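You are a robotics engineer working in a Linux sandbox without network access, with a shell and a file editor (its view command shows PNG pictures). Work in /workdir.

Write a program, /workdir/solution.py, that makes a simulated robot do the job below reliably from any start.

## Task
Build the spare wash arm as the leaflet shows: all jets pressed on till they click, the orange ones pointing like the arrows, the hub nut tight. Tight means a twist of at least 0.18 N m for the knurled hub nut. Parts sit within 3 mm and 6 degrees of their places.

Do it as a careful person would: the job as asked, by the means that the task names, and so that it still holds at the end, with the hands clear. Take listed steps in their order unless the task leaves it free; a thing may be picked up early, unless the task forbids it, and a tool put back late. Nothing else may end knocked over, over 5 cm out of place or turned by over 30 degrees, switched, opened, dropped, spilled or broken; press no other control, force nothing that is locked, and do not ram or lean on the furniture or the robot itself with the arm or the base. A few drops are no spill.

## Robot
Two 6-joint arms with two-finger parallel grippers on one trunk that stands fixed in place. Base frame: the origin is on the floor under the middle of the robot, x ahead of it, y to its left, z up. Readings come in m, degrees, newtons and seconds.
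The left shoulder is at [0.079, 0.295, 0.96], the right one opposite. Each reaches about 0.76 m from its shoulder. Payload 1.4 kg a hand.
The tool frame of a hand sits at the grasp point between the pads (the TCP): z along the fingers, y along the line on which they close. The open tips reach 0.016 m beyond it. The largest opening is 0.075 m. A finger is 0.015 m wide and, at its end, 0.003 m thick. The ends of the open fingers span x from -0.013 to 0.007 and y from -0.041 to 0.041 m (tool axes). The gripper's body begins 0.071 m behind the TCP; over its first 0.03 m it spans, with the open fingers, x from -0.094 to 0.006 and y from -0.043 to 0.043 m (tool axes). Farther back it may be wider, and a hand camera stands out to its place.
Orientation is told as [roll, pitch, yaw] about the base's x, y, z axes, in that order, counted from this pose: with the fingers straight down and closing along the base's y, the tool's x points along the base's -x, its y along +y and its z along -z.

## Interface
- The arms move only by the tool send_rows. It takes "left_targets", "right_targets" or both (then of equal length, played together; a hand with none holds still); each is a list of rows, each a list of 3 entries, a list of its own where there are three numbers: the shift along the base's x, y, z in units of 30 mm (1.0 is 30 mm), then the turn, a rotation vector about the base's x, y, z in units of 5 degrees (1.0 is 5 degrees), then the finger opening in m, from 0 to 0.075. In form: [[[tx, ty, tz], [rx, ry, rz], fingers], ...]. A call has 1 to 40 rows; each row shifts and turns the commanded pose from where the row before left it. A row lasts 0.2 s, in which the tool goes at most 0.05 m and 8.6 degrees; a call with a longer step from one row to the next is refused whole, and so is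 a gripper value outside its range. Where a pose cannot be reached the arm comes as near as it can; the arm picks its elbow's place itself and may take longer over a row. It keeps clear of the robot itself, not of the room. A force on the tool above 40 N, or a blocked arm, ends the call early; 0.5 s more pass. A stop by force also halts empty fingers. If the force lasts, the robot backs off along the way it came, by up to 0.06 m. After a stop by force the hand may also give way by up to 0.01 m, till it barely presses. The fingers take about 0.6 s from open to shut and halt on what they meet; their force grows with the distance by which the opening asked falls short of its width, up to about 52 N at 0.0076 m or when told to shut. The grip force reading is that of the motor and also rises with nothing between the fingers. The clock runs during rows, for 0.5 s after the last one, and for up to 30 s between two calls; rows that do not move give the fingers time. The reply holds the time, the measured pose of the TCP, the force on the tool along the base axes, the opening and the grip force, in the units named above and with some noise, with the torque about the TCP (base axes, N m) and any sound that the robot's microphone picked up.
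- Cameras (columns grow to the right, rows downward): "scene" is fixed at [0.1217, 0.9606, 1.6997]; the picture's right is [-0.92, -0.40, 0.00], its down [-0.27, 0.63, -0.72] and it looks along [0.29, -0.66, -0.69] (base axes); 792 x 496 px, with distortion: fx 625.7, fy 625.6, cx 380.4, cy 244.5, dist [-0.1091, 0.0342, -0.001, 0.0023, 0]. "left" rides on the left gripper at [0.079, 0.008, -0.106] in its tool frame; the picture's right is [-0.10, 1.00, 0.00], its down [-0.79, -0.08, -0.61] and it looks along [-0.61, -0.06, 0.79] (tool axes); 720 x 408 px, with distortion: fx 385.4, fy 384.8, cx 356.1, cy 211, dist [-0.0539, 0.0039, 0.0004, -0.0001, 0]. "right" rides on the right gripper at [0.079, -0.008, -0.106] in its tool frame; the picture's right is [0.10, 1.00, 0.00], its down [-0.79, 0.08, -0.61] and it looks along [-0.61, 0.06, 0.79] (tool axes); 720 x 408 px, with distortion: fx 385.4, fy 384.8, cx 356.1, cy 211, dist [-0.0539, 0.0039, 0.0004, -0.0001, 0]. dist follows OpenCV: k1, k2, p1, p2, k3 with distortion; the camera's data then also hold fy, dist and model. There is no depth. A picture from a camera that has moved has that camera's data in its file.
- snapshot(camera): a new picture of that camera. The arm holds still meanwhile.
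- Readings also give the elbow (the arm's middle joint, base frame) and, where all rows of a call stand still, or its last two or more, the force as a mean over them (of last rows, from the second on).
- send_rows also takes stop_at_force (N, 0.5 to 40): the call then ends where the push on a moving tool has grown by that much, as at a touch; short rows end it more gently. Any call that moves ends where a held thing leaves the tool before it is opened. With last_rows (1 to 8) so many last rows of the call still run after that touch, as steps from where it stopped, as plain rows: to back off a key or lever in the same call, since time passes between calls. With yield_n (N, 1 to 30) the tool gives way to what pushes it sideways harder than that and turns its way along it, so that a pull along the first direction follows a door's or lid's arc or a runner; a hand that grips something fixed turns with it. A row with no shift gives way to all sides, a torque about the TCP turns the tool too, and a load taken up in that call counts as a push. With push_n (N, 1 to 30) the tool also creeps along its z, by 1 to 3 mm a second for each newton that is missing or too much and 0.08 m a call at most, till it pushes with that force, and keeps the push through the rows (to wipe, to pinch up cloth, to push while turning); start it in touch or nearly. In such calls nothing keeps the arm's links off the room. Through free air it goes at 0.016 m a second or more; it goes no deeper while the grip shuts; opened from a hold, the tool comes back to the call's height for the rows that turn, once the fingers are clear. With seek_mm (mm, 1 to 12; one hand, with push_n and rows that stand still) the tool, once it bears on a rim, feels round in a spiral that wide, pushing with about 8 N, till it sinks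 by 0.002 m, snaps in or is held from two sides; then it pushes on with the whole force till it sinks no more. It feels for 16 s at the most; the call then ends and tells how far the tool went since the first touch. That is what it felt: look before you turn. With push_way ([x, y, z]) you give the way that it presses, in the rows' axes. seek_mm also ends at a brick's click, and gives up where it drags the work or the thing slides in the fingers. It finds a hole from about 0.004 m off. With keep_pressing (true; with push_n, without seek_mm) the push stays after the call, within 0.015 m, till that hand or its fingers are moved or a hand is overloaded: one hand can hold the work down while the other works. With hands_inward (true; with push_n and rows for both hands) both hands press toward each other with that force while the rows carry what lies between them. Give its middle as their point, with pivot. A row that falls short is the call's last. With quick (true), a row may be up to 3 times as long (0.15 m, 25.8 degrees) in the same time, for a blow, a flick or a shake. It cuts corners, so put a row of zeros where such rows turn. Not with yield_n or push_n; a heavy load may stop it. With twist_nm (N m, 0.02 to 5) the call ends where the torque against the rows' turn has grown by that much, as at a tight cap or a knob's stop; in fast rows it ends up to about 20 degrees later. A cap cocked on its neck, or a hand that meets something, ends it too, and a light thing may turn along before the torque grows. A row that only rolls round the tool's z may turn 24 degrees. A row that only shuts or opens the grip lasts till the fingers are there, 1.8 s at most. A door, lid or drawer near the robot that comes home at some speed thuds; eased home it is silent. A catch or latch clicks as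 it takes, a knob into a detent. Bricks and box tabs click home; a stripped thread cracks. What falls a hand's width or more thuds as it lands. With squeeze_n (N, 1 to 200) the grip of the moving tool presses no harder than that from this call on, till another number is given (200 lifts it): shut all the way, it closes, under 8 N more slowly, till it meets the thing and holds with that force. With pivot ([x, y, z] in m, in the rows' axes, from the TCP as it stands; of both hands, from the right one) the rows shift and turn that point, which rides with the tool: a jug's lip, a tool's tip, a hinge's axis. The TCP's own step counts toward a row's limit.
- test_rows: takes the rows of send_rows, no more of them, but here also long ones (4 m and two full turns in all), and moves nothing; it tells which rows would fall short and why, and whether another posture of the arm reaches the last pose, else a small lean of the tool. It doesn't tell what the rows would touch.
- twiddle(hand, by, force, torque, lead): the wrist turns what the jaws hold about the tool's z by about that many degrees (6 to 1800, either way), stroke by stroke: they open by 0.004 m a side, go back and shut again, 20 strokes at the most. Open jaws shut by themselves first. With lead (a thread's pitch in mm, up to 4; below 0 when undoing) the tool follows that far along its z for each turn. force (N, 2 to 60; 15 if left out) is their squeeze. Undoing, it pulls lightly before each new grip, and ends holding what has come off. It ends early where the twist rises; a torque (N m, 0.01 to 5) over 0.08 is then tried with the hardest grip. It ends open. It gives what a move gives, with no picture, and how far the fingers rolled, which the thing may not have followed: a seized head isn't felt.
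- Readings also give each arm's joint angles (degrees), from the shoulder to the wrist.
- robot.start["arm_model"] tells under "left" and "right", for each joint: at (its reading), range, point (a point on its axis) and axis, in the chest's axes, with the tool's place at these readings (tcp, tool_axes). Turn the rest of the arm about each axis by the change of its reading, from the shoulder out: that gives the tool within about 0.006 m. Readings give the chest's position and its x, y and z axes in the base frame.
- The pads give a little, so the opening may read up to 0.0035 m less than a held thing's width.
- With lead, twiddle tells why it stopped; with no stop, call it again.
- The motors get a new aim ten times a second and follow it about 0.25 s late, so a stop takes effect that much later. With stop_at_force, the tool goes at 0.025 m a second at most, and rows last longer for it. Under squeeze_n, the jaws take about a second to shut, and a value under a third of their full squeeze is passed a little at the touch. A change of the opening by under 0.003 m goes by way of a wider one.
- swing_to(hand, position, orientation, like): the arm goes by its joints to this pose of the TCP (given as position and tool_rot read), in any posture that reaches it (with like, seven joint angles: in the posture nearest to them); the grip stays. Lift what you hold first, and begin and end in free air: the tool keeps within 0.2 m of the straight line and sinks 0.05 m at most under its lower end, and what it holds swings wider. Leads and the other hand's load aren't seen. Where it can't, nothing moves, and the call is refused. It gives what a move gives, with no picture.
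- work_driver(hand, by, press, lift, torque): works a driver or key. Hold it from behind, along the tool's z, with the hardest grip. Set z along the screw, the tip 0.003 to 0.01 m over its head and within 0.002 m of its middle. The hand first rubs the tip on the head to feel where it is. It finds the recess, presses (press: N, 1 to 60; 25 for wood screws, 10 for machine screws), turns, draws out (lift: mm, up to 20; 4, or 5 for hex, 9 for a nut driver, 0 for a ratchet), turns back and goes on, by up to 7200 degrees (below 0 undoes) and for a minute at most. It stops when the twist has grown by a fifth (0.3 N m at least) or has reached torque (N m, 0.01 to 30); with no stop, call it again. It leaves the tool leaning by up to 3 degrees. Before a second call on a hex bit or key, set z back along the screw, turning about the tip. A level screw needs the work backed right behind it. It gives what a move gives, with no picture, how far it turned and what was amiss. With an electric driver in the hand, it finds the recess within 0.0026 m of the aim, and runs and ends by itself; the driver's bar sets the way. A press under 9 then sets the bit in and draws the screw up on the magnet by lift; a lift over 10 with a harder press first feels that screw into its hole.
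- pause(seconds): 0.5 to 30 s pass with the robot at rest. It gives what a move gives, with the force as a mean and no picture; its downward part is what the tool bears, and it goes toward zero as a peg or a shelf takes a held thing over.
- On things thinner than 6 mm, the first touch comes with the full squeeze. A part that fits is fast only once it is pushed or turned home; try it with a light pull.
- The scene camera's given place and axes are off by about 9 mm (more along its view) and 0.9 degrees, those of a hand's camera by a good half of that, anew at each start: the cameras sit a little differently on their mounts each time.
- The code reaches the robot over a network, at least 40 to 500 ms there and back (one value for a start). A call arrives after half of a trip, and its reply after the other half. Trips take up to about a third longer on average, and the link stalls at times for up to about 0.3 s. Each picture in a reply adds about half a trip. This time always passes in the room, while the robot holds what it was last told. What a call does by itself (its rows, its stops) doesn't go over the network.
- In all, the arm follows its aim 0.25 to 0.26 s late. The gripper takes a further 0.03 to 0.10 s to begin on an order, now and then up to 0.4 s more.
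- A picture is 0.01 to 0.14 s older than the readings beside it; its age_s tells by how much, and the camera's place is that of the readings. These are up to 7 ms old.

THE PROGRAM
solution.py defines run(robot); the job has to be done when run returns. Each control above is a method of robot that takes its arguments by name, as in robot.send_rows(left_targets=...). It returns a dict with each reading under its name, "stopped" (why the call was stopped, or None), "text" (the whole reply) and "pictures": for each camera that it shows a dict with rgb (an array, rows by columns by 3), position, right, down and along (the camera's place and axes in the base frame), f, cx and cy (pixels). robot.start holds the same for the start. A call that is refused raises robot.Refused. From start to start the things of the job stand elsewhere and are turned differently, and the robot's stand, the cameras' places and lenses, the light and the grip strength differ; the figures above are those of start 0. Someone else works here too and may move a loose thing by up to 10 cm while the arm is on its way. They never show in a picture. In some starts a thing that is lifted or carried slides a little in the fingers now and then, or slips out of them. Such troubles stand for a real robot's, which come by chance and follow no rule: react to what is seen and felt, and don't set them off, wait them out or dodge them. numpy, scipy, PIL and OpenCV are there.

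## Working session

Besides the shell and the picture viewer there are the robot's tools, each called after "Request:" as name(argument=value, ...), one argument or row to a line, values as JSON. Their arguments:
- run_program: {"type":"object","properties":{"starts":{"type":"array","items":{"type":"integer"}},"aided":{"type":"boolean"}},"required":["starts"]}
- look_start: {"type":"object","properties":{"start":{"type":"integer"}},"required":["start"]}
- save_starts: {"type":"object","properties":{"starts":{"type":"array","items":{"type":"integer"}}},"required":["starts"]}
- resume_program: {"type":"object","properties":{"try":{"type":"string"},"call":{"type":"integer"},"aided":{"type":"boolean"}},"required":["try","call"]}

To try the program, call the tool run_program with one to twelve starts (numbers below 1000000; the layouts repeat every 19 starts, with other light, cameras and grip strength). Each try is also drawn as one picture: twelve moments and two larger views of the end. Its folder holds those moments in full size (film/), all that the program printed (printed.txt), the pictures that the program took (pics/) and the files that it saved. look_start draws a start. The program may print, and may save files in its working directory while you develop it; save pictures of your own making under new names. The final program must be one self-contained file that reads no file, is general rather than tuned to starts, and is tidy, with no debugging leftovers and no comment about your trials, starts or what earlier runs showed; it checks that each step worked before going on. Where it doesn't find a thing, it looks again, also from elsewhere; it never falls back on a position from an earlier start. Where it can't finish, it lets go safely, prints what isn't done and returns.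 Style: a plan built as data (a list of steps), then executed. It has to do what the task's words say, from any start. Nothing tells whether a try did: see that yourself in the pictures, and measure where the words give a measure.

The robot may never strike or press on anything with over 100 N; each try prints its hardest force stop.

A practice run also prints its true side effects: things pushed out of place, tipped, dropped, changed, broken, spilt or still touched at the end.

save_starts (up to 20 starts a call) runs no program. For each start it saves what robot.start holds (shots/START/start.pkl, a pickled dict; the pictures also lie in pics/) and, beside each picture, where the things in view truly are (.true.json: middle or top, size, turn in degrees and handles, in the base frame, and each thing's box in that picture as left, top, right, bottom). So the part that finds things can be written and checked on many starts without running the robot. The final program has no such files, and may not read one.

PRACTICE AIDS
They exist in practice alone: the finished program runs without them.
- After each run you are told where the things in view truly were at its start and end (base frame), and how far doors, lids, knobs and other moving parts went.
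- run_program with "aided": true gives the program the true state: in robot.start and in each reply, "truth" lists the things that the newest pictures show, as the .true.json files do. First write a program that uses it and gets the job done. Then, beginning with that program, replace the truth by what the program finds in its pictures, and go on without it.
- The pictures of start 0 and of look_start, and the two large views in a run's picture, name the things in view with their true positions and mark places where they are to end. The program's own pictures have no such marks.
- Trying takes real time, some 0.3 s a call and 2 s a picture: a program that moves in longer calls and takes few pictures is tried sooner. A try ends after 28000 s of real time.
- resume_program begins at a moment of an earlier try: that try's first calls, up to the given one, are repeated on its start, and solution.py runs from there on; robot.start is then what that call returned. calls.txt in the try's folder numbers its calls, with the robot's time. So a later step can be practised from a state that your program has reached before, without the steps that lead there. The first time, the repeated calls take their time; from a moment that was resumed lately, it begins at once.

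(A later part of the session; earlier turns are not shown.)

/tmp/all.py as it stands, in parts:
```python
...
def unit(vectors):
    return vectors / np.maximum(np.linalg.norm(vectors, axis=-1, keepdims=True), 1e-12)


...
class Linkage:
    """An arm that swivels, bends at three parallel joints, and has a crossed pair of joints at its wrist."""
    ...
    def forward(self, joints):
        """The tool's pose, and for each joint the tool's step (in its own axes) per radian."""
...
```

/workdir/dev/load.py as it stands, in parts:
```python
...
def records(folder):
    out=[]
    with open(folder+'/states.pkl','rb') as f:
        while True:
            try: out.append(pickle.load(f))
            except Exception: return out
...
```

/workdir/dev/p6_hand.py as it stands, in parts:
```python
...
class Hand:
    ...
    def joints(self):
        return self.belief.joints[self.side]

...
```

```bash
cd /workdir/dev; cat >> load.py <<'EOF'
def sends(folder):
    out=[]
    with open(folder+'/joints.pkl','rb') as f:
        while True:
            try: out.append(pickle.load(f))
            except Exception: return out
EOF
cat > t53.py <<'EOF'
exec(open('/workdir/dev/load.py').read())
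for d in sorted(glob.glob('/workdir/runs/030_*')):
    S=sends(d);W=[s for s in S if 'wind_up' in s['caller']];n0=W[0]['n']
    grips=[s for s in S if s['caller'][-1]=='grip' and s['n']<n0][-1]
    lean=[s for s in S if s['n']==n0-1][0]
    W1=[s for s in W if s['n']<n0+20]
    print(d[-3:],W[0]['side'],'grip',np.array(grips['F']),np.array(grips['T']),'| wind F',np.mean([s['F'] for s in W1],0),'T',np.mean([s['T'] for s in W1],0),'err',np.degrees(W1[-1]['aims'][-1]-W1[-1]['after']),'q',np.degrees(W1[-1]['after']).round())
    if d[-3:]=='208':
        for k in range(1,8):
            W1=W[20*k:20*k+20];print('    ',np.mean([s['F'] for s in W1],0),np.mean([s['T'] for s in W1],0))
EOF
python t53.py
```

```text
191 right grip [-1.8 -0.2  0.7] [ 0.07 -0.02  0.02] | wind F [-1.36 -1.24  7.8 ] T [0.08 0.18 0.28] err [-0.44  2.16  1.79 -3.56 -0.16  3.76] q [27. 61. 50. 66. 92.  2.]
193 right grip [2.1 1.3 0. ] [-0.01 -0.03 -0.02] | wind F [-0.61 -1.79  8.95] T [0.29 0.22 0.24] err [-0.11  2.7   0.76 -3.33 -0.1   3.61] q [22. 61. 50. 66. 89.  5.]
194 left grip [ 1.3 -0.3 -0.6] [ 0.    0.   -0.03] | wind F [-1.73 -0.31  8.32] T [0.18 0.11 0.31] err [ 0.31  2.5   1.09 -3.26  0.11 -4.1 ] q [23. 61. 51. 64. 89.  5.]
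197 right grip [-0.6 -0.4 -0.2] [-0.05 -0.04  0.  ] | wind F [ 1.71 -1.43  9.92] T [0.22 0.24 0.3 ] err [-0.26  2.65  0.88 -2.87 -0.06  4.95] q [18. 59. 54. 64. 92. 11.]
202 left grip [-1.2  0.2  0.2] [-0.05  0.06  0.03] | wind F [-0.56 -1.19  8.84] T [0.4  0.1  0.31] err [ 0.22  2.3   1.54 -3.54  0.01 -4.49] q [30. 60. 51. 65. 90.  4.]
203 left grip [ 0.6 -0.4 -0.5] [ 0.   -0.03  0.  ] | wind F [-0.72 -0.71  8.23] T [0.18 0.07 0.3 ] err [ 0.49  2.34  1.59 -3.21  0.34 -4.02] q [23. 57. 57. 62. 90.  5.]
204 right grip [ 1.8  1.  -0.7] [ 0.01  0.08 -0.02] | wind F [ 1.65 -1.12 10.04] T [0.31 0.22 0.32] err [-0.22  2.32  1.6  -3.64  0.1   4.88] q [32. 59. 55. 66. 90.  7.]
205 left grip [ 1.8  0.1 -0.1] [0.02 0.   0.01] | wind F [-1.48 -1.06  8.52] T [ 0.29 -0.    0.29] err [ 0.34  2.42  1.44 -3.42  0.27 -4.26] q [24. 58. 56. 64. 89.  6.]
206 left grip [ 1.3 -1.3 -0.2] [0.01 0.06 0.02] | wind F [-0.14 -1.17  8.41] T [0.32 0.12 0.29] err [ 0.31  2.5   1.05 -2.89  0.06 -3.99] q [24. 59. 54. 63. 89.  7.]
207 left grip [-0.3 -0.5  0. ] [ 0.02 -0.03 -0.04] | wind F [-0.35 -1.62  7.68] T [0.56 0.2  0.26] err [ 0.4   2.27  1.71 -2.82  0.04 -4.02] q [20. 57. 59. 65. 89.  5.]
208 right grip [-1.1 -2.   0.2] [0.   0.06 0.04] | wind F [ 0.42 -2.01 10.21] T [0.35 0.17 0.24] err [ 0.08  2.26  1.77 -4.42  0.53  3.71] q [24. 56. 60. 66. 90. 17.]
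     [-1.52 -2.07 10.44] [0.12 0.37 0.1 ]
     [-1.29 -1.55 10.75] [0.16 0.35 0.11]
     [-1.19 -1.57 11.  ] [0.12 0.37 0.1 ]
     [-1.55 -1.41 12.09] [0.17 0.39 0.08]
     [-1.04 -1.93 12.04] [0.13 0.43 0.11]
     [-1.64 -1.56 12.62] [0.13 0.43 0.09]
     [-1.06 -1.56 12.54] [0.18 0.39 0.14]
211 right grip [ 1.2 -0.4 -0.1] [-0.08 -0.03 -0.06] | wind F [-0.01 -1.85  8.73] T [0.34 0.25 0.31] err [-0.09  2.74  0.81 -3.21  0.05  4.31] q [17. 60. 53. 67. 90. -1.]
```

```bash
cd /workdir/dev; cat > t54.py <<'EOF'
exec(open('/workdir/dev/load.py').read())
for d in sorted(glob.glob('/workdir/runs/030_*')):
    S=sends(d);st=records(d)[0]['start']
    for side in ('left','right'):
        L=Linkage(st,side);E=[];Tq=[]
        for s in S:
            if s['side']!=side or not s['whole']: continue
            if s['caller'][-1] not in('lean_on','roll'): continue
            tool,J=L.forward(s['after']);W=np.r_[tool[:3,:3].T@s['F'],tool[:3,:3].T@s['T']]
            Tq.append(-J.T@W);E.append(s['aims'][-1]-s['after'])
        if len(E)<25: continue
        E,Tq=np.array(E),np.array(Tq)
        f=[np.polyfit(E[:,j],Tq[:,j],1) for j in range(6)]
        print(d[-3:],side,len(E),'k',np.array([x[0] for x in f]).round(1),'res',np.array([np.std(Tq[:,j]-np.polyval(f[j],E[:,j])) for j in range(6)]),'0',np.degrees([-x[1]/x[0] for x in f]))
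EOF
python t54.py
```

```text
191 right 70 k [33.3 72.  44.2  4.6  2.   6.4] res [0.3  1.04 0.62 0.36 0.11 0.05] 0 [ 0.13 -0.18 -0.19  0.67 -0.03  0.01]
193 left 42 k [46.1 68.6 16.9  7.3 -5.6 -2.8] res [0.27 0.75 0.69 0.31 0.1  0.04] 0 [-0.05 -0.03 -2.19 -1.18  0.18  0.54]
193 right 57 k [25.6 85.4 47.9  0.1  0.7  7.7] res [0.38 1.06 0.77 0.34 0.12 0.05] 0 [ -0.21   0.23  -0.21 153.67  -2.28   0.13]
194 left 65 k [23.8 64.3 29.1  7.9  2.6  7.5] res [0.32 1.01 0.6  0.37 0.1  0.05] 0 [ 0.23 -0.28 -1.1  -0.57 -1.19  0.01]
197 right 64 k [-62.1  88.7  42.    3.9   1.8   6.7] res [0.36 1.18 0.76 0.3  0.11 0.05] 0 [ 0.06  0.12 -1.09 -0.89  0.57 -0.09]
202 left 54 k [25.7 83.3 49.6  2.3  8.1  6.7] res [0.41 1.02 0.58 0.31 0.11 0.06] 0 [ 0.26  0.09 -0.19  5.01  0.01 -0.1 ]
202 right 27 k [ 65.2 152.5  36.    4.3  -3.3   2.1] res [0.28 0.73 0.56 0.22 0.09 0.03] 0 [-0.03  0.69 -0.5  -1.99 -0.05 -0.08]
203 left 55 k [-2.  85.  49.4  4.   4.2  7.4] res [0.35 1.06 0.56 0.28 0.12 0.06] 0 [-0.36  0.08 -0.34 -0.07 -0.1  -0.09]
204 right 62 k [-54.9 113.3  39.6   3.5   9.1   8.3] res [0.43 0.97 0.76 0.25 0.1  0.05] 0 [-0.01  0.45 -0.88 -0.22 -0.22  0.23]
205 left 55 k [-69.5  74.2  63.5   3.8  -3.    6.8] res [0.33 1.17 0.52 0.31 0.1  0.07] 0 [-0.08 -0.23 -0.    0.91  0.69 -0.07]
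206 left 56 k [64.2 98.5 51.2  1.9  5.5  6.2] res [0.33 1.07 0.58 0.26 0.12 0.06] 0 [ 0.14  0.39 -0.35  2.49 -0.33  0.21]
207 left 68 k [-75.9  95.2  43.8   6.4   9.    7.3] res [0.34 0.97 0.66 0.28 0.11 0.06] 0 [-0.04  0.36 -0.45 -0.31  0.16  0.12]
208 right 220 k [-18.8  34.2  28.8  13.7  10.9   5.4] res [0.36 0.86 0.51 0.4  0.11 0.07] 0 [ 0.57 -3.05 -2.23 -0.11  0.17  0.53]
211 right 56 k [-34.7  88.2  48.5   5.2   0.    8.2] res [0.38 1.09 0.66 0.31 0.12 0.06] 0 [  0.13   0.17  -0.55   0.25 -18.55   0.1 ]
```

```bash
cd /workdir/dev; cat > t55.py <<'EOF'
exec(open('/workdir/dev/load.py').read())
for d in sorted(glob.glob('/workdir/runs/030_*')):
    S=sends(d)
    for side in ('left','right'):
        R=[s for s in S if s['side']==side and s['target'] is not None and s['target'][1] and s['whole'] and 'trim' in s['caller']]
        if len(R)<8: continue
        st=np.degrees([s['target'][0]-s['before'] for s in R]);ms=np.degrees([s['target'][0]-s['after'] for s in R]);o=f'{d[-3:]} {side[0]} {len(R):3d}'
        for j in (0,1,2,3,4):
            p,m,z=st[:,j]>0.04,st[:,j]<-0.04,np.abs(st[:,j])<=0.04
            f=lambda k:'%5.2f±%.2f'%(ms[k,j].mean(),ms[k,j].std()) if k.sum()>1 else ' '*10
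            o+=f' |{f(p)} {f(m)}'+(f' {f(z)}' if j in(1,2) else '')
        print(o)
EOF
python t55.py; cat > t56.py <<'EOF'
exec(open('/workdir/dev/load.py').read())
np.set_printoptions(formatter={'float':'{:6.2f}'.format})
for s in sends(glob.glob('/workdir/runs/'+sys.argv[1])[0]):
    if int(sys.argv[2])<=s['n']<=int(sys.argv[3]):
        t=s['target'];D=np.degrees;k=slice(1,4)
        print(s['n'],s['caller'][-2][:5],t and int(t[1]),'want',D(t[0]-s['before'])[k] if t else None,'got',D(s['after']-s['before'])[k],'aim0',D(s['aim0']-s['before'])[k],'cmd',D(s['aims'][-1]-s['aim0'])[k],'lag',D(s['aims'][-1]-s['after'])[k],'Fz',s['F'][2],D(s['after'])[k].round().astype(int))
EOF
python t56.py 030_start204 262 312
```

```text
191 l  21 | 0.07±0.10            |-0.03±0.17             0.06±0.10 |                       0.15±0.27 |            0.04±0.25 | 0.25±0.09 -0.13±0.17
191 r  43 | 0.02±0.07  0.05±0.05 |-0.03±0.24  0.04±0.25  0.05±0.15 |                      -0.04±0.40 |-0.19±0.21  0.05±0.30 | 0.03±0.09  0.03±0.07
193 l  26 |                      |-0.06±0.23             0.08±0.08 |                       0.05±0.38 |-0.01±0.14  0.04±0.38 |-0.01±0.11           
193 r  40 |                      |-0.06±0.22 -0.01±0.13  0.04±0.09 |                       0.04±0.27 |-0.23±0.04 -0.02±0.25 | 0.01±0.11  0.08±0.09
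194 l  34 |                      |-0.14±0.20  0.05±0.09  0.04±0.09 |                       0.00±0.41 |-0.07±0.12  0.04±0.39 |                     
194 r   8 |                      |-0.08±0.19             0.01±0.12 |                      -0.00±0.24 |            0.01±0.10 |                     
197 r  79 |                      |-0.01±0.27 -0.04±0.24  0.02±0.07 |                       0.06±0.56 |-0.06±0.34 -0.05±0.30 | 0.09±0.14  0.09±0.01
202 l  33 | 0.10±0.07 -0.08±0.06 | 0.06±0.20  0.10±0.14  0.04±0.10 |                      -0.08±0.19 |            0.13±0.22 |-0.07±0.12 -0.12±0.08
202 r  20 |                      |-0.01±0.17  0.09±0.13 -0.04±0.11 |                      -0.01±0.29 |            0.21±0.20 |                     
203 l  18 |                      |-0.21±0.17             0.01±0.05 |                       0.07±0.27 |            0.09±0.30 |                     
203 r  14 |                      |-0.17±0.27  0.51±0.08  0.07±0.08 |                       0.02±0.11 |           -0.03±0.24 | 0.09±0.01  0.09±0.21
204 l  22 |                      |-0.11±0.22             0.04±0.08 |                       0.13±0.34 |           -0.08±0.29 |                     
204 r  91 | 0.08±0.04 -0.17±0.06 |-0.07±0.39  0.16±0.27 -0.01±0.13 | 1.17±0.82             0.30±0.74 |-0.10±0.48  0.00±0.31 | 0.02±0.17  0.02±0.07
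205 l  27 |           -0.07±0.01 |-0.08±0.16  0.02±0.01  0.02±0.12 |                       0.01±0.22 |           -0.06±0.15 |-0.01±0.03 -0.09±0.13
205 r   9 |            0.01±0.05 |-0.01±0.11            -0.00±0.02 |                       0.00±0.14 |            0.13±0.07 |                     
206 l  43 |           -0.10±0.05 |-0.07±0.18 -0.00±0.17  0.04±0.10 |                      -0.08±0.26 | 0.16±0.04  0.12±0.25 | 0.01±0.11 -0.07±0.13
206 r  10 |                      |-0.02±0.13                       |                      -0.17±0.26 |            0.22±0.38 |                     
207 l  36 |           -0.04±0.07 |-0.05±0.28  0.17±0.00  0.07±0.06 |                       0.01±0.26 |            0.01±0.16 | 0.08±0.15 -0.15±0.05
207 r  10 |                      |-0.10±0.06             0.02±0.12 |                       0.02±0.30 |           -0.04±0.13 |-0.00±0.13           
208 l  11 |                      | 0.10±0.19             0.04±0.06 |                      -0.17±0.36 |            0.15±0.28 |                     
208 r  64 | 0.03±0.05 -0.04±0.07 |-0.13±0.18  0.05±0.22  0.03±0.11 |                       0.03±0.21 |            0.03±0.25 | 0.12±0.14 -0.03±0.09
211 l  17 | 0.07±0.10            |-0.05±0.21  0.09±0.15  0.03±0.10 |                      -0.05±0.25 |            0.12±0.25 | 0.47±0.31           
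211 r  34 |           -0.09±0.07 |-0.17±0.19  0.35±0.13  0.01±0.09 |                       0.02±0.15 |           -0.03±0.08 | 0.01±0.08 -0.03±0.09
262 trim 0 want [  0.29   0.00   0.63] got [  0.23  -0.63   0.61] aim0 [  0.38   1.66  -0.34] cmd [  0.82  -1.66   1.17] lag [  0.97   0.63   0.22] Fz 2.4 [70 36 62]
263 trim 0 want [  0.00   0.76   0.00] got [  0.09  -0.51   0.85] aim0 [  0.97   0.63   0.22] cmd [ -0.97   0.42  -0.22] lag [ -0.09   1.57  -0.85] Fz -0.6 [71 36 62]
264 trim 0 want [  0.59   0.00   0.00] got [  0.47  -0.46  -0.08] aim0 [ -0.09   1.57  -0.85] cmd [  1.60  -1.57   0.85] lag [  1.04   0.46   0.08] Fz 4.3 [71 35 62]
265 trim 0 want [  0.00   0.60   0.00] got [  0.01  -0.79   0.74] aim0 [  1.04   0.46   0.08] cmd [ -1.04   0.44  -0.08] lag [ -0.01   1.69  -0.74] Fz -0.1 [71 34 63]
266 follo 0 want [ -5.55   8.18  -4.06] got [ -5.95   7.72  -3.90] aim0 [ -0.01   1.69  -0.74] cmd [ -6.46   6.79  -3.51] lag [ -0.52   0.76  -0.35] Fz -0.9 [65 42 59]
268 trim 1 want [  1.07   0.00  -0.23] got [  1.72  -1.20  -0.04] aim0 [ -0.35   0.32  -0.17] cmd [  2.34  -0.32  -0.26] lag [  0.27   1.20  -0.38] Fz 0.2 [67 41 59]
269 trim 1 want [  0.68   0.00   0.00] got [  1.01  -1.03   0.22] aim0 [  0.48   1.20  -0.32] cmd [  1.12  -1.20   0.32] lag [  0.59   1.03  -0.22] Fz 0.3 [68 40 59]
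271 trim 1 want [  0.00   0.00   0.70] got [  0.15  -0.69   1.08] aim0 [  0.70   0.99  -0.20] cmd [ -0.70  -0.99   1.10] lag [ -0.15   0.69  -0.19] Fz -0.6 [68 40 60]
272 trim 1 want [  0.34   0.00   0.00] got [  0.26  -0.52  -0.10] aim0 [ -0.15   0.69  -0.07] cmd [  1.41  -0.69   0.07] lag [  1.01   0.52   0.10] Fz -0.2 [68 39 60]
273 trim 1 want [  0.27   0.00   0.47] got [  0.10   0.08   0.34] aim0 [  0.98   0.52   0.10] cmd [  0.21  -0.52   0.57] lag [  1.09  -0.08   0.33] Fz -0.2 [68 39 60]
274 trim 1 want [  0.29   0.00   0.00] got [ -0.03   0.18  -0.47] aim0 [  1.04  -0.08   0.29] cmd [  0.16   0.08  -0.29] lag [  1.23  -0.18   0.47] Fz -0.6 [68 39 60]
275 trim 1 want [  0.00   0.00   0.56] got [  0.06  -1.17   0.91] aim0 [  1.14  -0.18   0.47] cmd [ -1.14   0.18   0.29] lag [ -0.06   1.17  -0.15] Fz -0.4 [68 38 61]
276 trim 0 want [  1.43   0.00   0.00] got [  0.89   0.56  -0.72] aim0 [ -0.06   1.17  -0.05] cmd [  2.40  -1.17   0.05] lag [  1.46  -0.56   0.72] Fz 0.0 [69 39 60]
277 trim 0 want [  0.57   0.00   0.00] got [  0.51  -0.72  -0.01] aim0 [  1.46  -0.56   0.72] cmd [  0.03   0.56  -0.72] lag [  0.97   0.72   0.01] Fz 0.9 [70 38 60]
278 trim 0 want [  0.00   0.69   0.00] got [ -0.09   0.12  -0.11] aim0 [  0.97   0.72   0.01] cmd [ -0.97   0.27  -0.01] lag [  0.09   0.87   0.11] Fz 0.6 [69 38 60]
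279 trim 0 want [  0.00   0.75   0.00] got [ -0.00  -0.01   0.04] aim0 [  0.09   0.87   0.11] cmd [ -0.09   0.17  -0.11] lag [  0.01   1.06  -0.04] Fz 1.1 [69 38 60]
280 trim 0 want [  0.00   0.71   0.00] got [ -0.09   0.10   0.03] aim0 [  0.01   1.06  -0.04] cmd [ -0.00  -0.05   0.04] lag [  0.09   0.91  -0.03] Fz -0.6 [69 38 60]
281 trim 0 want [  0.35   0.00   0.38] got [  0.36  -0.76   0.53] aim0 [  0.09   0.91  -0.03] cmd [  1.19  -0.91   0.61] lag [  0.92   0.76   0.05] Fz 0.3 [70 38 61]
282 trim 0 want [  0.40   0.00   0.38] got [  0.84  -1.49   1.06] aim0 [  0.92   0.76   0.05] cmd [  0.40  -0.76   0.53] lag [  0.48   1.49  -0.48] Fz -0.1 [71 36 62]
283 trim 0 want [  0.00   0.61   0.00] got [ -0.47   0.79  -0.62] aim0 [  0.48   1.49  -0.48] cmd [ -0.48  -0.58   0.48] lag [  0.47   0.12   0.62] Fz 1.8 [70 37 61]
284 follo 0 want [ -5.28   7.05  -2.77] got [ -5.02   5.74  -2.48] aim0 [  0.47   0.12   0.62] cmd [ -6.68   7.23  -3.58] lag [ -1.18   1.61  -0.49] Fz -1.1 [65 43 59]
286 trim 1 want [  1.03   0.00   0.00] got [  0.99  -0.28  -0.71] aim0 [ -0.95   1.05  -0.15] cmd [  2.90  -1.05   0.15] lag [  0.96   0.28   0.71] Fz 1.0 [66 43 58]
287 trim 1 want [  0.50   0.00   0.71] got [  0.73  -0.72   0.62] aim0 [  0.95   0.28   0.71] cmd [  0.47  -0.28   0.20] lag [  0.68   0.72   0.29] Fz 0.2 [67 42 58]
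289 trim 1 want [  0.21   0.00   0.54] got [  0.98  -1.77   1.31] aim0 [  0.98   0.20   0.61] cmd [  0.15  -0.20   0.13] lag [  0.15   1.77  -0.58] Fz -0.3 [67 41 59]
290 trim 1 want [  0.00   0.00   0.65] got [ -0.18  -0.39   0.17] aim0 [  0.45   1.77  -0.27] cmd [ -0.45  -1.77   1.12] lag [  0.18   0.39   0.68] Fz -0.7 [67 40 59]
291 trim 1 want [  0.46   0.00   0.63] got [ -0.08   0.60  -0.21] aim0 [  0.18   0.39   0.53] cmd [  1.20  -0.39   0.30] lag [  1.46  -0.60   1.04] Fz -0.5 [67 41 59]
292 trim 1 want [  0.26   0.00   0.44] got [  0.41  -0.65   0.73] aim0 [  1.24  -0.60   0.69] cmd [ -0.05   0.60  -0.05] lag [  0.77   0.65  -0.09] Fz -0.2 [67 40 60]
293 trim 1 want [  0.40   0.00   0.00] got [  0.15  -0.56  -0.07] aim0 [  0.81   0.65  -0.00] cmd [  0.51  -0.65   0.00] lag [  1.18   0.56   0.07] Fz -0.1 [68 40 60]
294 trim 0 want [  1.40   0.00   0.00] got [  0.95  -0.52  -0.02] aim0 [  1.10   0.56   0.07] cmd [  1.22  -0.56  -0.07] lag [  1.37   0.52   0.02] Fz 0.3 [69 39 60]
295 trim 0 want [  0.68   0.00   0.32] got [  0.45  -0.27   0.32] aim0 [  1.37   0.52   0.02] cmd [  0.22  -0.52   0.50] lag [  1.15   0.27   0.19] Fz 0.9 [69 39 60]
296 trim 0 want [  0.58   0.00   0.00] got [  0.05  -0.17  -0.38] aim0 [  1.15   0.27   0.19] cmd [  0.35  -0.27  -0.19] lag [  1.45   0.17   0.38] Fz 2.5 [69 39 60]
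297 trim 0 want [  0.00   0.94   0.00] got [ -0.14   0.30  -0.23] aim0 [  1.45   0.17   0.38] cmd [ -1.45   1.07  -0.38] lag [  0.14   0.93   0.23] Fz 1.4 [69 39 60]
298 trim 0 want [  0.38   0.00   0.72] got [  0.15  -0.28   0.28] aim0 [  0.14   0.93   0.23] cmd [  1.16  -0.93   0.69] lag [  1.15   0.28   0.64] Fz 0.6 [69 39 60]
299 trim 0 want [  0.00   0.86   0.00] got [ -0.08   0.15  -0.18] aim0 [  1.15   0.28   0.64] cmd [ -1.15   0.88  -0.64] lag [  0.08   1.01   0.18] Fz 1.2 [69 39 60]
300 trim 0 want [  0.00   0.94   0.00] got [ -0.26   0.37  -0.11] aim0 [  0.08   1.01   0.18] cmd [ -0.08   0.23  -0.18] lag [  0.26   0.87   0.11] Fz 0.5 [69 39 60]
301 trim 0 want [  0.40   0.00   0.56] got [  1.11  -2.24   1.52] aim0 [  0.26   0.87   0.11] cmd [  1.06  -0.87   0.65] lag [  0.21   2.24  -0.76] Fz -0.2 [70 37 61]
302 follo 0 want [ -3.75   4.18  -1.44] got [ -4.48   4.61  -2.32] aim0 [  0.21   2.24  -0.76] cmd [ -4.88   2.25  -0.88] lag [ -0.19  -0.12   0.68] Fz 0.1 [65 42 59]
304 trim 1 want [  0.98   0.00   0.00] got [  0.07   1.10  -1.02] aim0 [ -0.13  -0.54   0.91] cmd [  2.03   0.54  -0.91] lag [  1.83  -1.10   1.02] Fz -1.0 [65 43 57]
305 trim 1 want [  0.73   0.00   0.00] got [  0.76  -0.05  -0.29] aim0 [  1.42  -1.10   1.02] cmd [  0.23   1.10  -1.02] lag [  0.89   0.05   0.29] Fz -0.1 [66 43 57]
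307 trim 1 want [  0.27   0.00   0.00] got [  0.72  -0.70   0.12] aim0 [  1.11  -0.38   0.53] cmd [  0.08   0.38  -0.53] lag [  0.47   0.70  -0.12] Fz -0.5 [67 43 57]
308 trim 1 want [  0.00   0.00   0.33] got [ -0.02  -0.38   0.22] aim0 [  0.61   0.70  -0.12] cmd [ -0.61  -0.70   0.65] lag [  0.02   0.38   0.31] Fz 0.0 [67 43 57]
309 trim 1 want [  0.00   0.00   0.56] got [  0.11  -1.14   0.94] aim0 [  0.02   0.38   0.28] cmd [ -0.02  -0.38   0.48] lag [ -0.11   1.14  -0.18] Fz 0.2 [67 42 58]
310 trim 1 want [  0.45   0.00   0.43] got [  1.03  -1.37   0.95] aim0 [ -0.11   1.14  -0.07] cmd [  1.47  -1.14   0.70] lag [  0.34   1.37  -0.31] Fz 0.6 [68 40 59]
311 trim 1 want [  0.00   0.00   0.59] got [ -0.09  -1.30   0.97] aim0 [  0.52   1.37  -0.16] cmd [ -0.52  -1.37   0.95] lag [  0.09   1.30  -0.18] Fz -0.3 [68 39 60]
312 trim 0 want [  1.74   0.00   0.00] got [  1.21   0.23  -0.83] aim0 [  0.09   1.30  -0.06] cmd [  2.57  -1.30   0.06] lag [  1.45  -0.23   0.83] Fz -0.5 [69 39 59]
```

```bash
cd /workdir/dev; cat > t57.py <<'EOF'
exec(open('/workdir/dev/load.py').read())
A=[]
for d in sorted(glob.glob('/workdir/runs/030_*')):
    S=sends(d);st=records(d)[0]['start'];Ls={s:Linkage(st,s) for s in('left','right')}
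    for s in S:
        if s['target'] is not None and s['target'][1] and s['whole'] and 'trim' in s['caller']:
            L=Ls[s['side']];e=L.forward(s['after'])[0]@[0,0,.01,1]-L.forward(s['target'][0])[0]@[0,0,.01,1];r=unit((L.forward(s['after'])[0][:3,3]-L.foot)*(1,1,0))
            un=np.abs(s['target'][0]-s['before'])[2]<1e-3
            A.append((np.degrees(s['after'][2]),e[:3]@r*1e3,e[2]*1e3,np.degrees(s['after']-s['before'])[2] if un else np.nan,bool(s['load'])))
print(np.degrees(L.limits[2]))
A=np.array(A)
for lo,hi in((30,38),(38,42),(42,46),(46,50),(50,55),(55,62),(62,75),(75,130)):
    a=A[(A[:,0]>=lo)&(A[:,0]<hi)]
    if len(a): print(lo,hi,len(a),int(a[:,4].sum()),'radial %.2f±%.2f z %.2f±%.2f elbow drift %.2f±%.2f'%(a[:,1].mean(),a[:,1].std(),a[:,2].mean(),a[:,2].std(),np.nanmean(a[:,3]),np.nanstd(a[:,3])))
# attempts per fitting against the elbow
for d in sorted(glob.glob('/workdir/runs/030_*')):
    out=[];cur=None
    for s in sends(d):
        c=s['caller']
        if s['load'] and 'trim' in c:
            if cur is None: cur=[s['load'][:1]+s['load'].split()[-1][0],[],s['n']];out.append(cur)
            cur[1].append(np.degrees(s['after'][2]))
        if not s['load']: cur=None
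    print(d[-3:],' '.join(f'{k}:{np.median(e):.0f}/{len(e)}' for k,e,n in out))
EOF
python t57.py; cat p8_ways.py
```

```text
[ 37.76 175.  ]
30 38 4 4 radial 8.42±2.31 z 7.13±3.75 elbow drift -2.74±0.38
38 42 39 39 radial 2.10±1.67 z 1.73±2.37 elbow drift -0.52±0.66
42 46 72 71 radial 0.17±1.91 z -0.01±2.31 elbow drift -0.02±0.56
46 50 97 95 radial 0.04±1.53 z -0.11±2.03 elbow drift -0.03±0.50
50 55 131 91 radial 0.12±1.25 z 0.16±1.62 elbow drift -0.02±0.34
55 62 156 106 radial -0.09±0.97 z -0.18±1.33 elbow drift 0.00±0.25
62 75 119 21 radial 0.10±0.92 z 0.04±1.13 elbow drift -0.02±0.23
75 130 94 26 radial -0.02±0.89 z 0.23±1.14 elbow drift 0.00±0.12
191 rj:44/3 rj:60/4 rj:73/3 rj:57/3 dj:57/5 dj:47/4 sr:58/4 bc:49/9 hs:39/7 hn:50/5
193 rj:45/4 rj:45/3 rj:48/3 rj:60/20 dj:52/25 dj:54/3 sr:76/3 bc:41/4 hs:56/31 hn:53/4
194 rj:49/4 rj:49/11 rj:53/3 rj:50/4 dj:55/4 dj:48/4 sr:45/8 bc:44/3 hs:71/3 hn:49/4
197 rj:48/3 rj:45/4 rj:56/26 rj:46/42 dj:61/3 dj:52/3 sr:48/23 bc:46/5 hs:71/4 hn:59/4
202 rj:48/3 rj:49/11 rj:48/3 rj:47/3 dj:57/4 dj:54/4 sr:44/3 bc:53/3 hs:53/8 hn:58/3
203 rj:59/4 rj:48/3 rj:53/4 rj:55/5 dj:52/3 dj:53/4 sr:44/3 bc:46/4 hs:49/3 hn:58/3
204 rj:55/4 rj:56/3 rj:72/5 rj:53/7 dj:45/13 dj:39/90 dj:46/4 sr:54/4 bc:55/4 hs:57/23 hn:65/5
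205 rj:50/5 rj:60/4 rj:59/3 rj:49/3 dj:57/4 dj:50/4 sr:44/3 bc:87/4 hs:47/8 hn:69/6
206 rj:48/4 rj:51/4 rj:47/3 rj:57/13 dj:56/4 dj:41/3 sr:60/3 bc:48/7 hs:81/4 hn:61/3
207 rj:48/4 rj:56/3 rj:54/5 rj:64/4 dj:50/4 dj:51/3 sr:79/11 bc:46/3 hs:38/4 hn:87/4
208 rj:47/3 rj:44/15 rj:62/4 rj:44/3 dj:46/3 dj:51/3 sr:70/4 bc:44/5 hs:49/2 hs:60/3 hn:58/4
211 rj:54/4 rj:56/4 rj:56/3 rj:58/3 dj:49/5 dj:52/3 sr:103/3 bc:103/4 hs:80/4 hn:59/3


# ---------------------------------------------------------------- room to move

YAWS, TILTS = np.radians(np.arange(0, 360, 10)), np.radians(np.arange(-30, 55, 5))
AXES = tool_axes(YAWS[:, None], TILTS[None, :])


def poses(matrices, positions):
    result = np.zeros(np.broadcast_shapes(np.shape(matrices)[:-2], np.shape(positions)[:-1]) + (4, 4))
    result[..., :3, :3], result[..., :3, 3], result[..., 3, 3] = matrices, positions, 1
    return result


def hand_points(openings, load=None):
    """Balls that cover a hand and its load, as rows of a middle (in the tool's axes) and a radius; a set for each opening."""
    lines = [np.linspace(a, b, 3)[:2] for line in (FINGER_OUTER, FINGER_PAD, FINGER_BACK) for a, b in zip(line, line[1:])]
    finger = np.vstack(lines + [FINGER_OUTER[-1], FINGER_BACK[-1]])
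    fingers = np.vstack([finger_points(finger, side, 0) for side in (-1, 1)])
    body = [(x, y, z, 0.01) for x in (-0.094, -0.06, -0.027, 0.006) for y in (-0.043, 0, 0.043) for z in (-0.071, -0.1)]
    camera = [(0.079, 0, -0.106, 0.032), (0.04, 0, -0.115, 0.02)]
    held = apply(load.place, part_hull(load.kind)[::2]) if load else np.empty((0, 3))
    balls = np.vstack([np.c_[fingers, 0.06 * (TIP - fingers[:, 2])], body, camera, np.c_[held, np.zeros(len(held))]])
    parting = np.zeros_like(balls)
    parting[:len(fingers), 1] = np.sign(fingers[:, 1]) / 2
    return balls + np.reshape(openings, (-1, 1, 1)) * parting


def part_posts(kind, place):
    """Upright posts that cover a part, as rows of x, y, radius and the height of the top."""
    middle = middle_of(kind, place)
    posts = [(*middle[:2], kind.radius + 0.003 * np.sin(lean_of(place)), middle[2] + half_height(kind, place))]
    if kind is DRIVE_JET:
        nozzle = apply(place, (0.0155, 0, 0.0115))
        posts.append((*nozzle[:2], 0.0065, nozzle[2] + 0.005))
    return posts


def wash_posts(wash, mounted):
    along = np.linspace(-0.187, 0.187, 23)
    posts = [(x, blade_width(x), DECK) for x in along] + [(0, HUB_RADIUS, HUB_TOP)]
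    posts += [(x, PEG_RADIUS, PEG_TOP) for x in INNER_PEGS + OUTER_PEGS]
    posts = [(*apply(wash, (x, 0, 0))[:2], radius, wash[2, 3] + top) for x, radius, top in posts]
    return posts + [post for kind, seat in mounted for post in part_posts(kind, wash @ seat)]


class Room:
    """The board, the table and what stands on them, as things to keep clear of."""

    def __init__(self, board, posts):
        self.board, self.posts = board, np.array(posts).reshape(-1, 4)

    def clearance(self, tools, balls):
        """For each tool pose, how far the balls stay from the ground, and how far from everything else."""
        points = balls[..., :3] @ np.swapaxes(tools[:, :3, :3], 1, 2) + tools[:, None, :3, 3]
        radii = balls[0, :, 3]
        floor = (points[..., 2] - ground(self.board, points, 0.002) - radii).min(axis=1)
        local = apply(inv(self.board), points)
        rest = (np.minimum(BOARD_HALF[1] + 0.02 - local[..., 1], BOARD_HALF[0] + 0.3 - np.abs(local[..., 0])) - radii).min(axis=1)
        for x, y, radius, top in self.posts:
            near = np.flatnonzero(np.hypot(tools[:, 0, 3] - x, tools[:, 1, 3] - y) < 0.2)
            if len(near):
                beside = np.hypot(points[near, :, 0] - x, points[near, :, 1] - y) - radius
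                rest[near] = np.minimum(rest[near], (np.maximum(beside, points[near, :, 2] - top + 0.004) - radii).min(axis=1))
        return floor, rest


def room_on(bench, but=None, wash=None):
    """The room that the bench leaves; one loose part may be left out, and the wash arm be thought elsewhere."""
    posts = wash_posts(bench.wash if wash is None else wash, bench.mounted) if "wash" in bench.found else []
    for part in bench.parts():
        if but is None or np.linalg.norm(part.place[:3, 3] - but.place[:3, 3]) > 0.012:
            posts += part_posts(part.kind, part.place)
    if "wash" not in bench.found:
        posts += [(*apply(bench.board, (x, 0, 0))[:2], 0.19, bench.board[2, 3] + HUB_TOP) for x in (-0.1, 0, 0.1)]
    return Room(bench.board, posts)


def shortfall(hand, tools):
    """How far these tool poses are from lying well within the arm's reach, in radians of its joints."""
    wrist = np.linalg.norm((tools[..., :3, 3] - 0.25 * tools[..., :3, 2] - hand.linkage.foot)[..., :2], axis=-1)
    return np.maximum(np.maximum(0.07 - hand.linkage.room(hand.joints_for(tools)), 3 * (0.17 - wrist)), 0)


def raised(hand, tool, height):
    """A pose over another one, drawn in toward the shoulder as far as the reach demands."""
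    inward = unit((hand.linkage.foot - tool[:3, 3]) * (1, 1, 0))
    options = poses(tool[:3, :3], tool[:3, 3] + UP * max(height - tool[2, 3], 0) + np.outer(np.arange(0, 0.12, 0.005), inward))
    return options[np.argmin(shortfall(hand, options))]


def swing(hand, start, end):
    """Poses along the way that takes the joints evenly from one pose to another."""
    first, last = hand.belief.true_joints(hand.side, np.array([start, end]))
    count = max(row_count(start, end, 0.03), int(np.degrees(np.abs(last - first).max()) / 6) + 1) + 1
    shares = np.arange(1, count + 1) / count
    shares = 0.6 * shares + 0.4 * (1 - np.cos(np.pi * shares)) / 2
    return [hand.belief.tool_at(hand.side, first + share * (last - first)) for share in shares]


def route(hand, room, goal):
    """The lowest way to a pose that keeps clear of everything."""
    start, balls = hand.tool, hand_points(max(hand.width, hand.opening), hand.load)

    def clearance(tools):
        return np.minimum(*room.clearance(np.array(tools), balls)).min()

    direct = swing(hand, start, goal)
    if clearance(direct) > np.clip(clearance([start, goal]) - 0.002, 0.01, 0.02):
        return direct
    for height in room.board[2, 3] + np.array([0.05, 0.07, 0.09, 0.11, 0.14, 0.18]):
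        over_start, over_goal = raised(hand, start, height), raised(hand, goal, height)
        across = [over_start] + swing(hand, over_start, over_goal)
        if clearance(across) > 0.02:
            break
    up, down = row_count(start, over_start, 0.02), row_count(over_goal, goal, 0.015)
    return between(start, over_start, np.arange(1, up) / up) + across + between(over_goal, goal, np.arange(1, down + 1) / down)


def view_pose(hand, point, distance, lowest, ways=(-UP,)):
    """A reachable pose from which the camera sees a point in the free part of its picture, looking about one of these ways."""
    sight = hand.mount[:3, :3] @ unit(np.array([0, -0.3, 1]))
    tools = poses(AXES, point - AXES @ (hand.mount[:3, 3] + distance * sight)).reshape(-1, 4, 4)
    slant = np.arccos((tools[:, :3, :3] @ sight @ unit(np.array(ways)).T).max(axis=1))
    turn = np.abs(wrap(np.arctan2(-tools[:, 0, 1], tools[:, 1, 1]) - np.arctan2(*(point - hand.linkage.foot)[1::-1]) / 2))
    cost = 30 * shortfall(hand, tools) + 100 * np.maximum(lowest - tools[:, 2, 3], 0) + np.maximum(slant, 0.2) + 0.4 * turn / len(ways)
    return raised(hand, tools[np.argmin(cost)], lowest)
```

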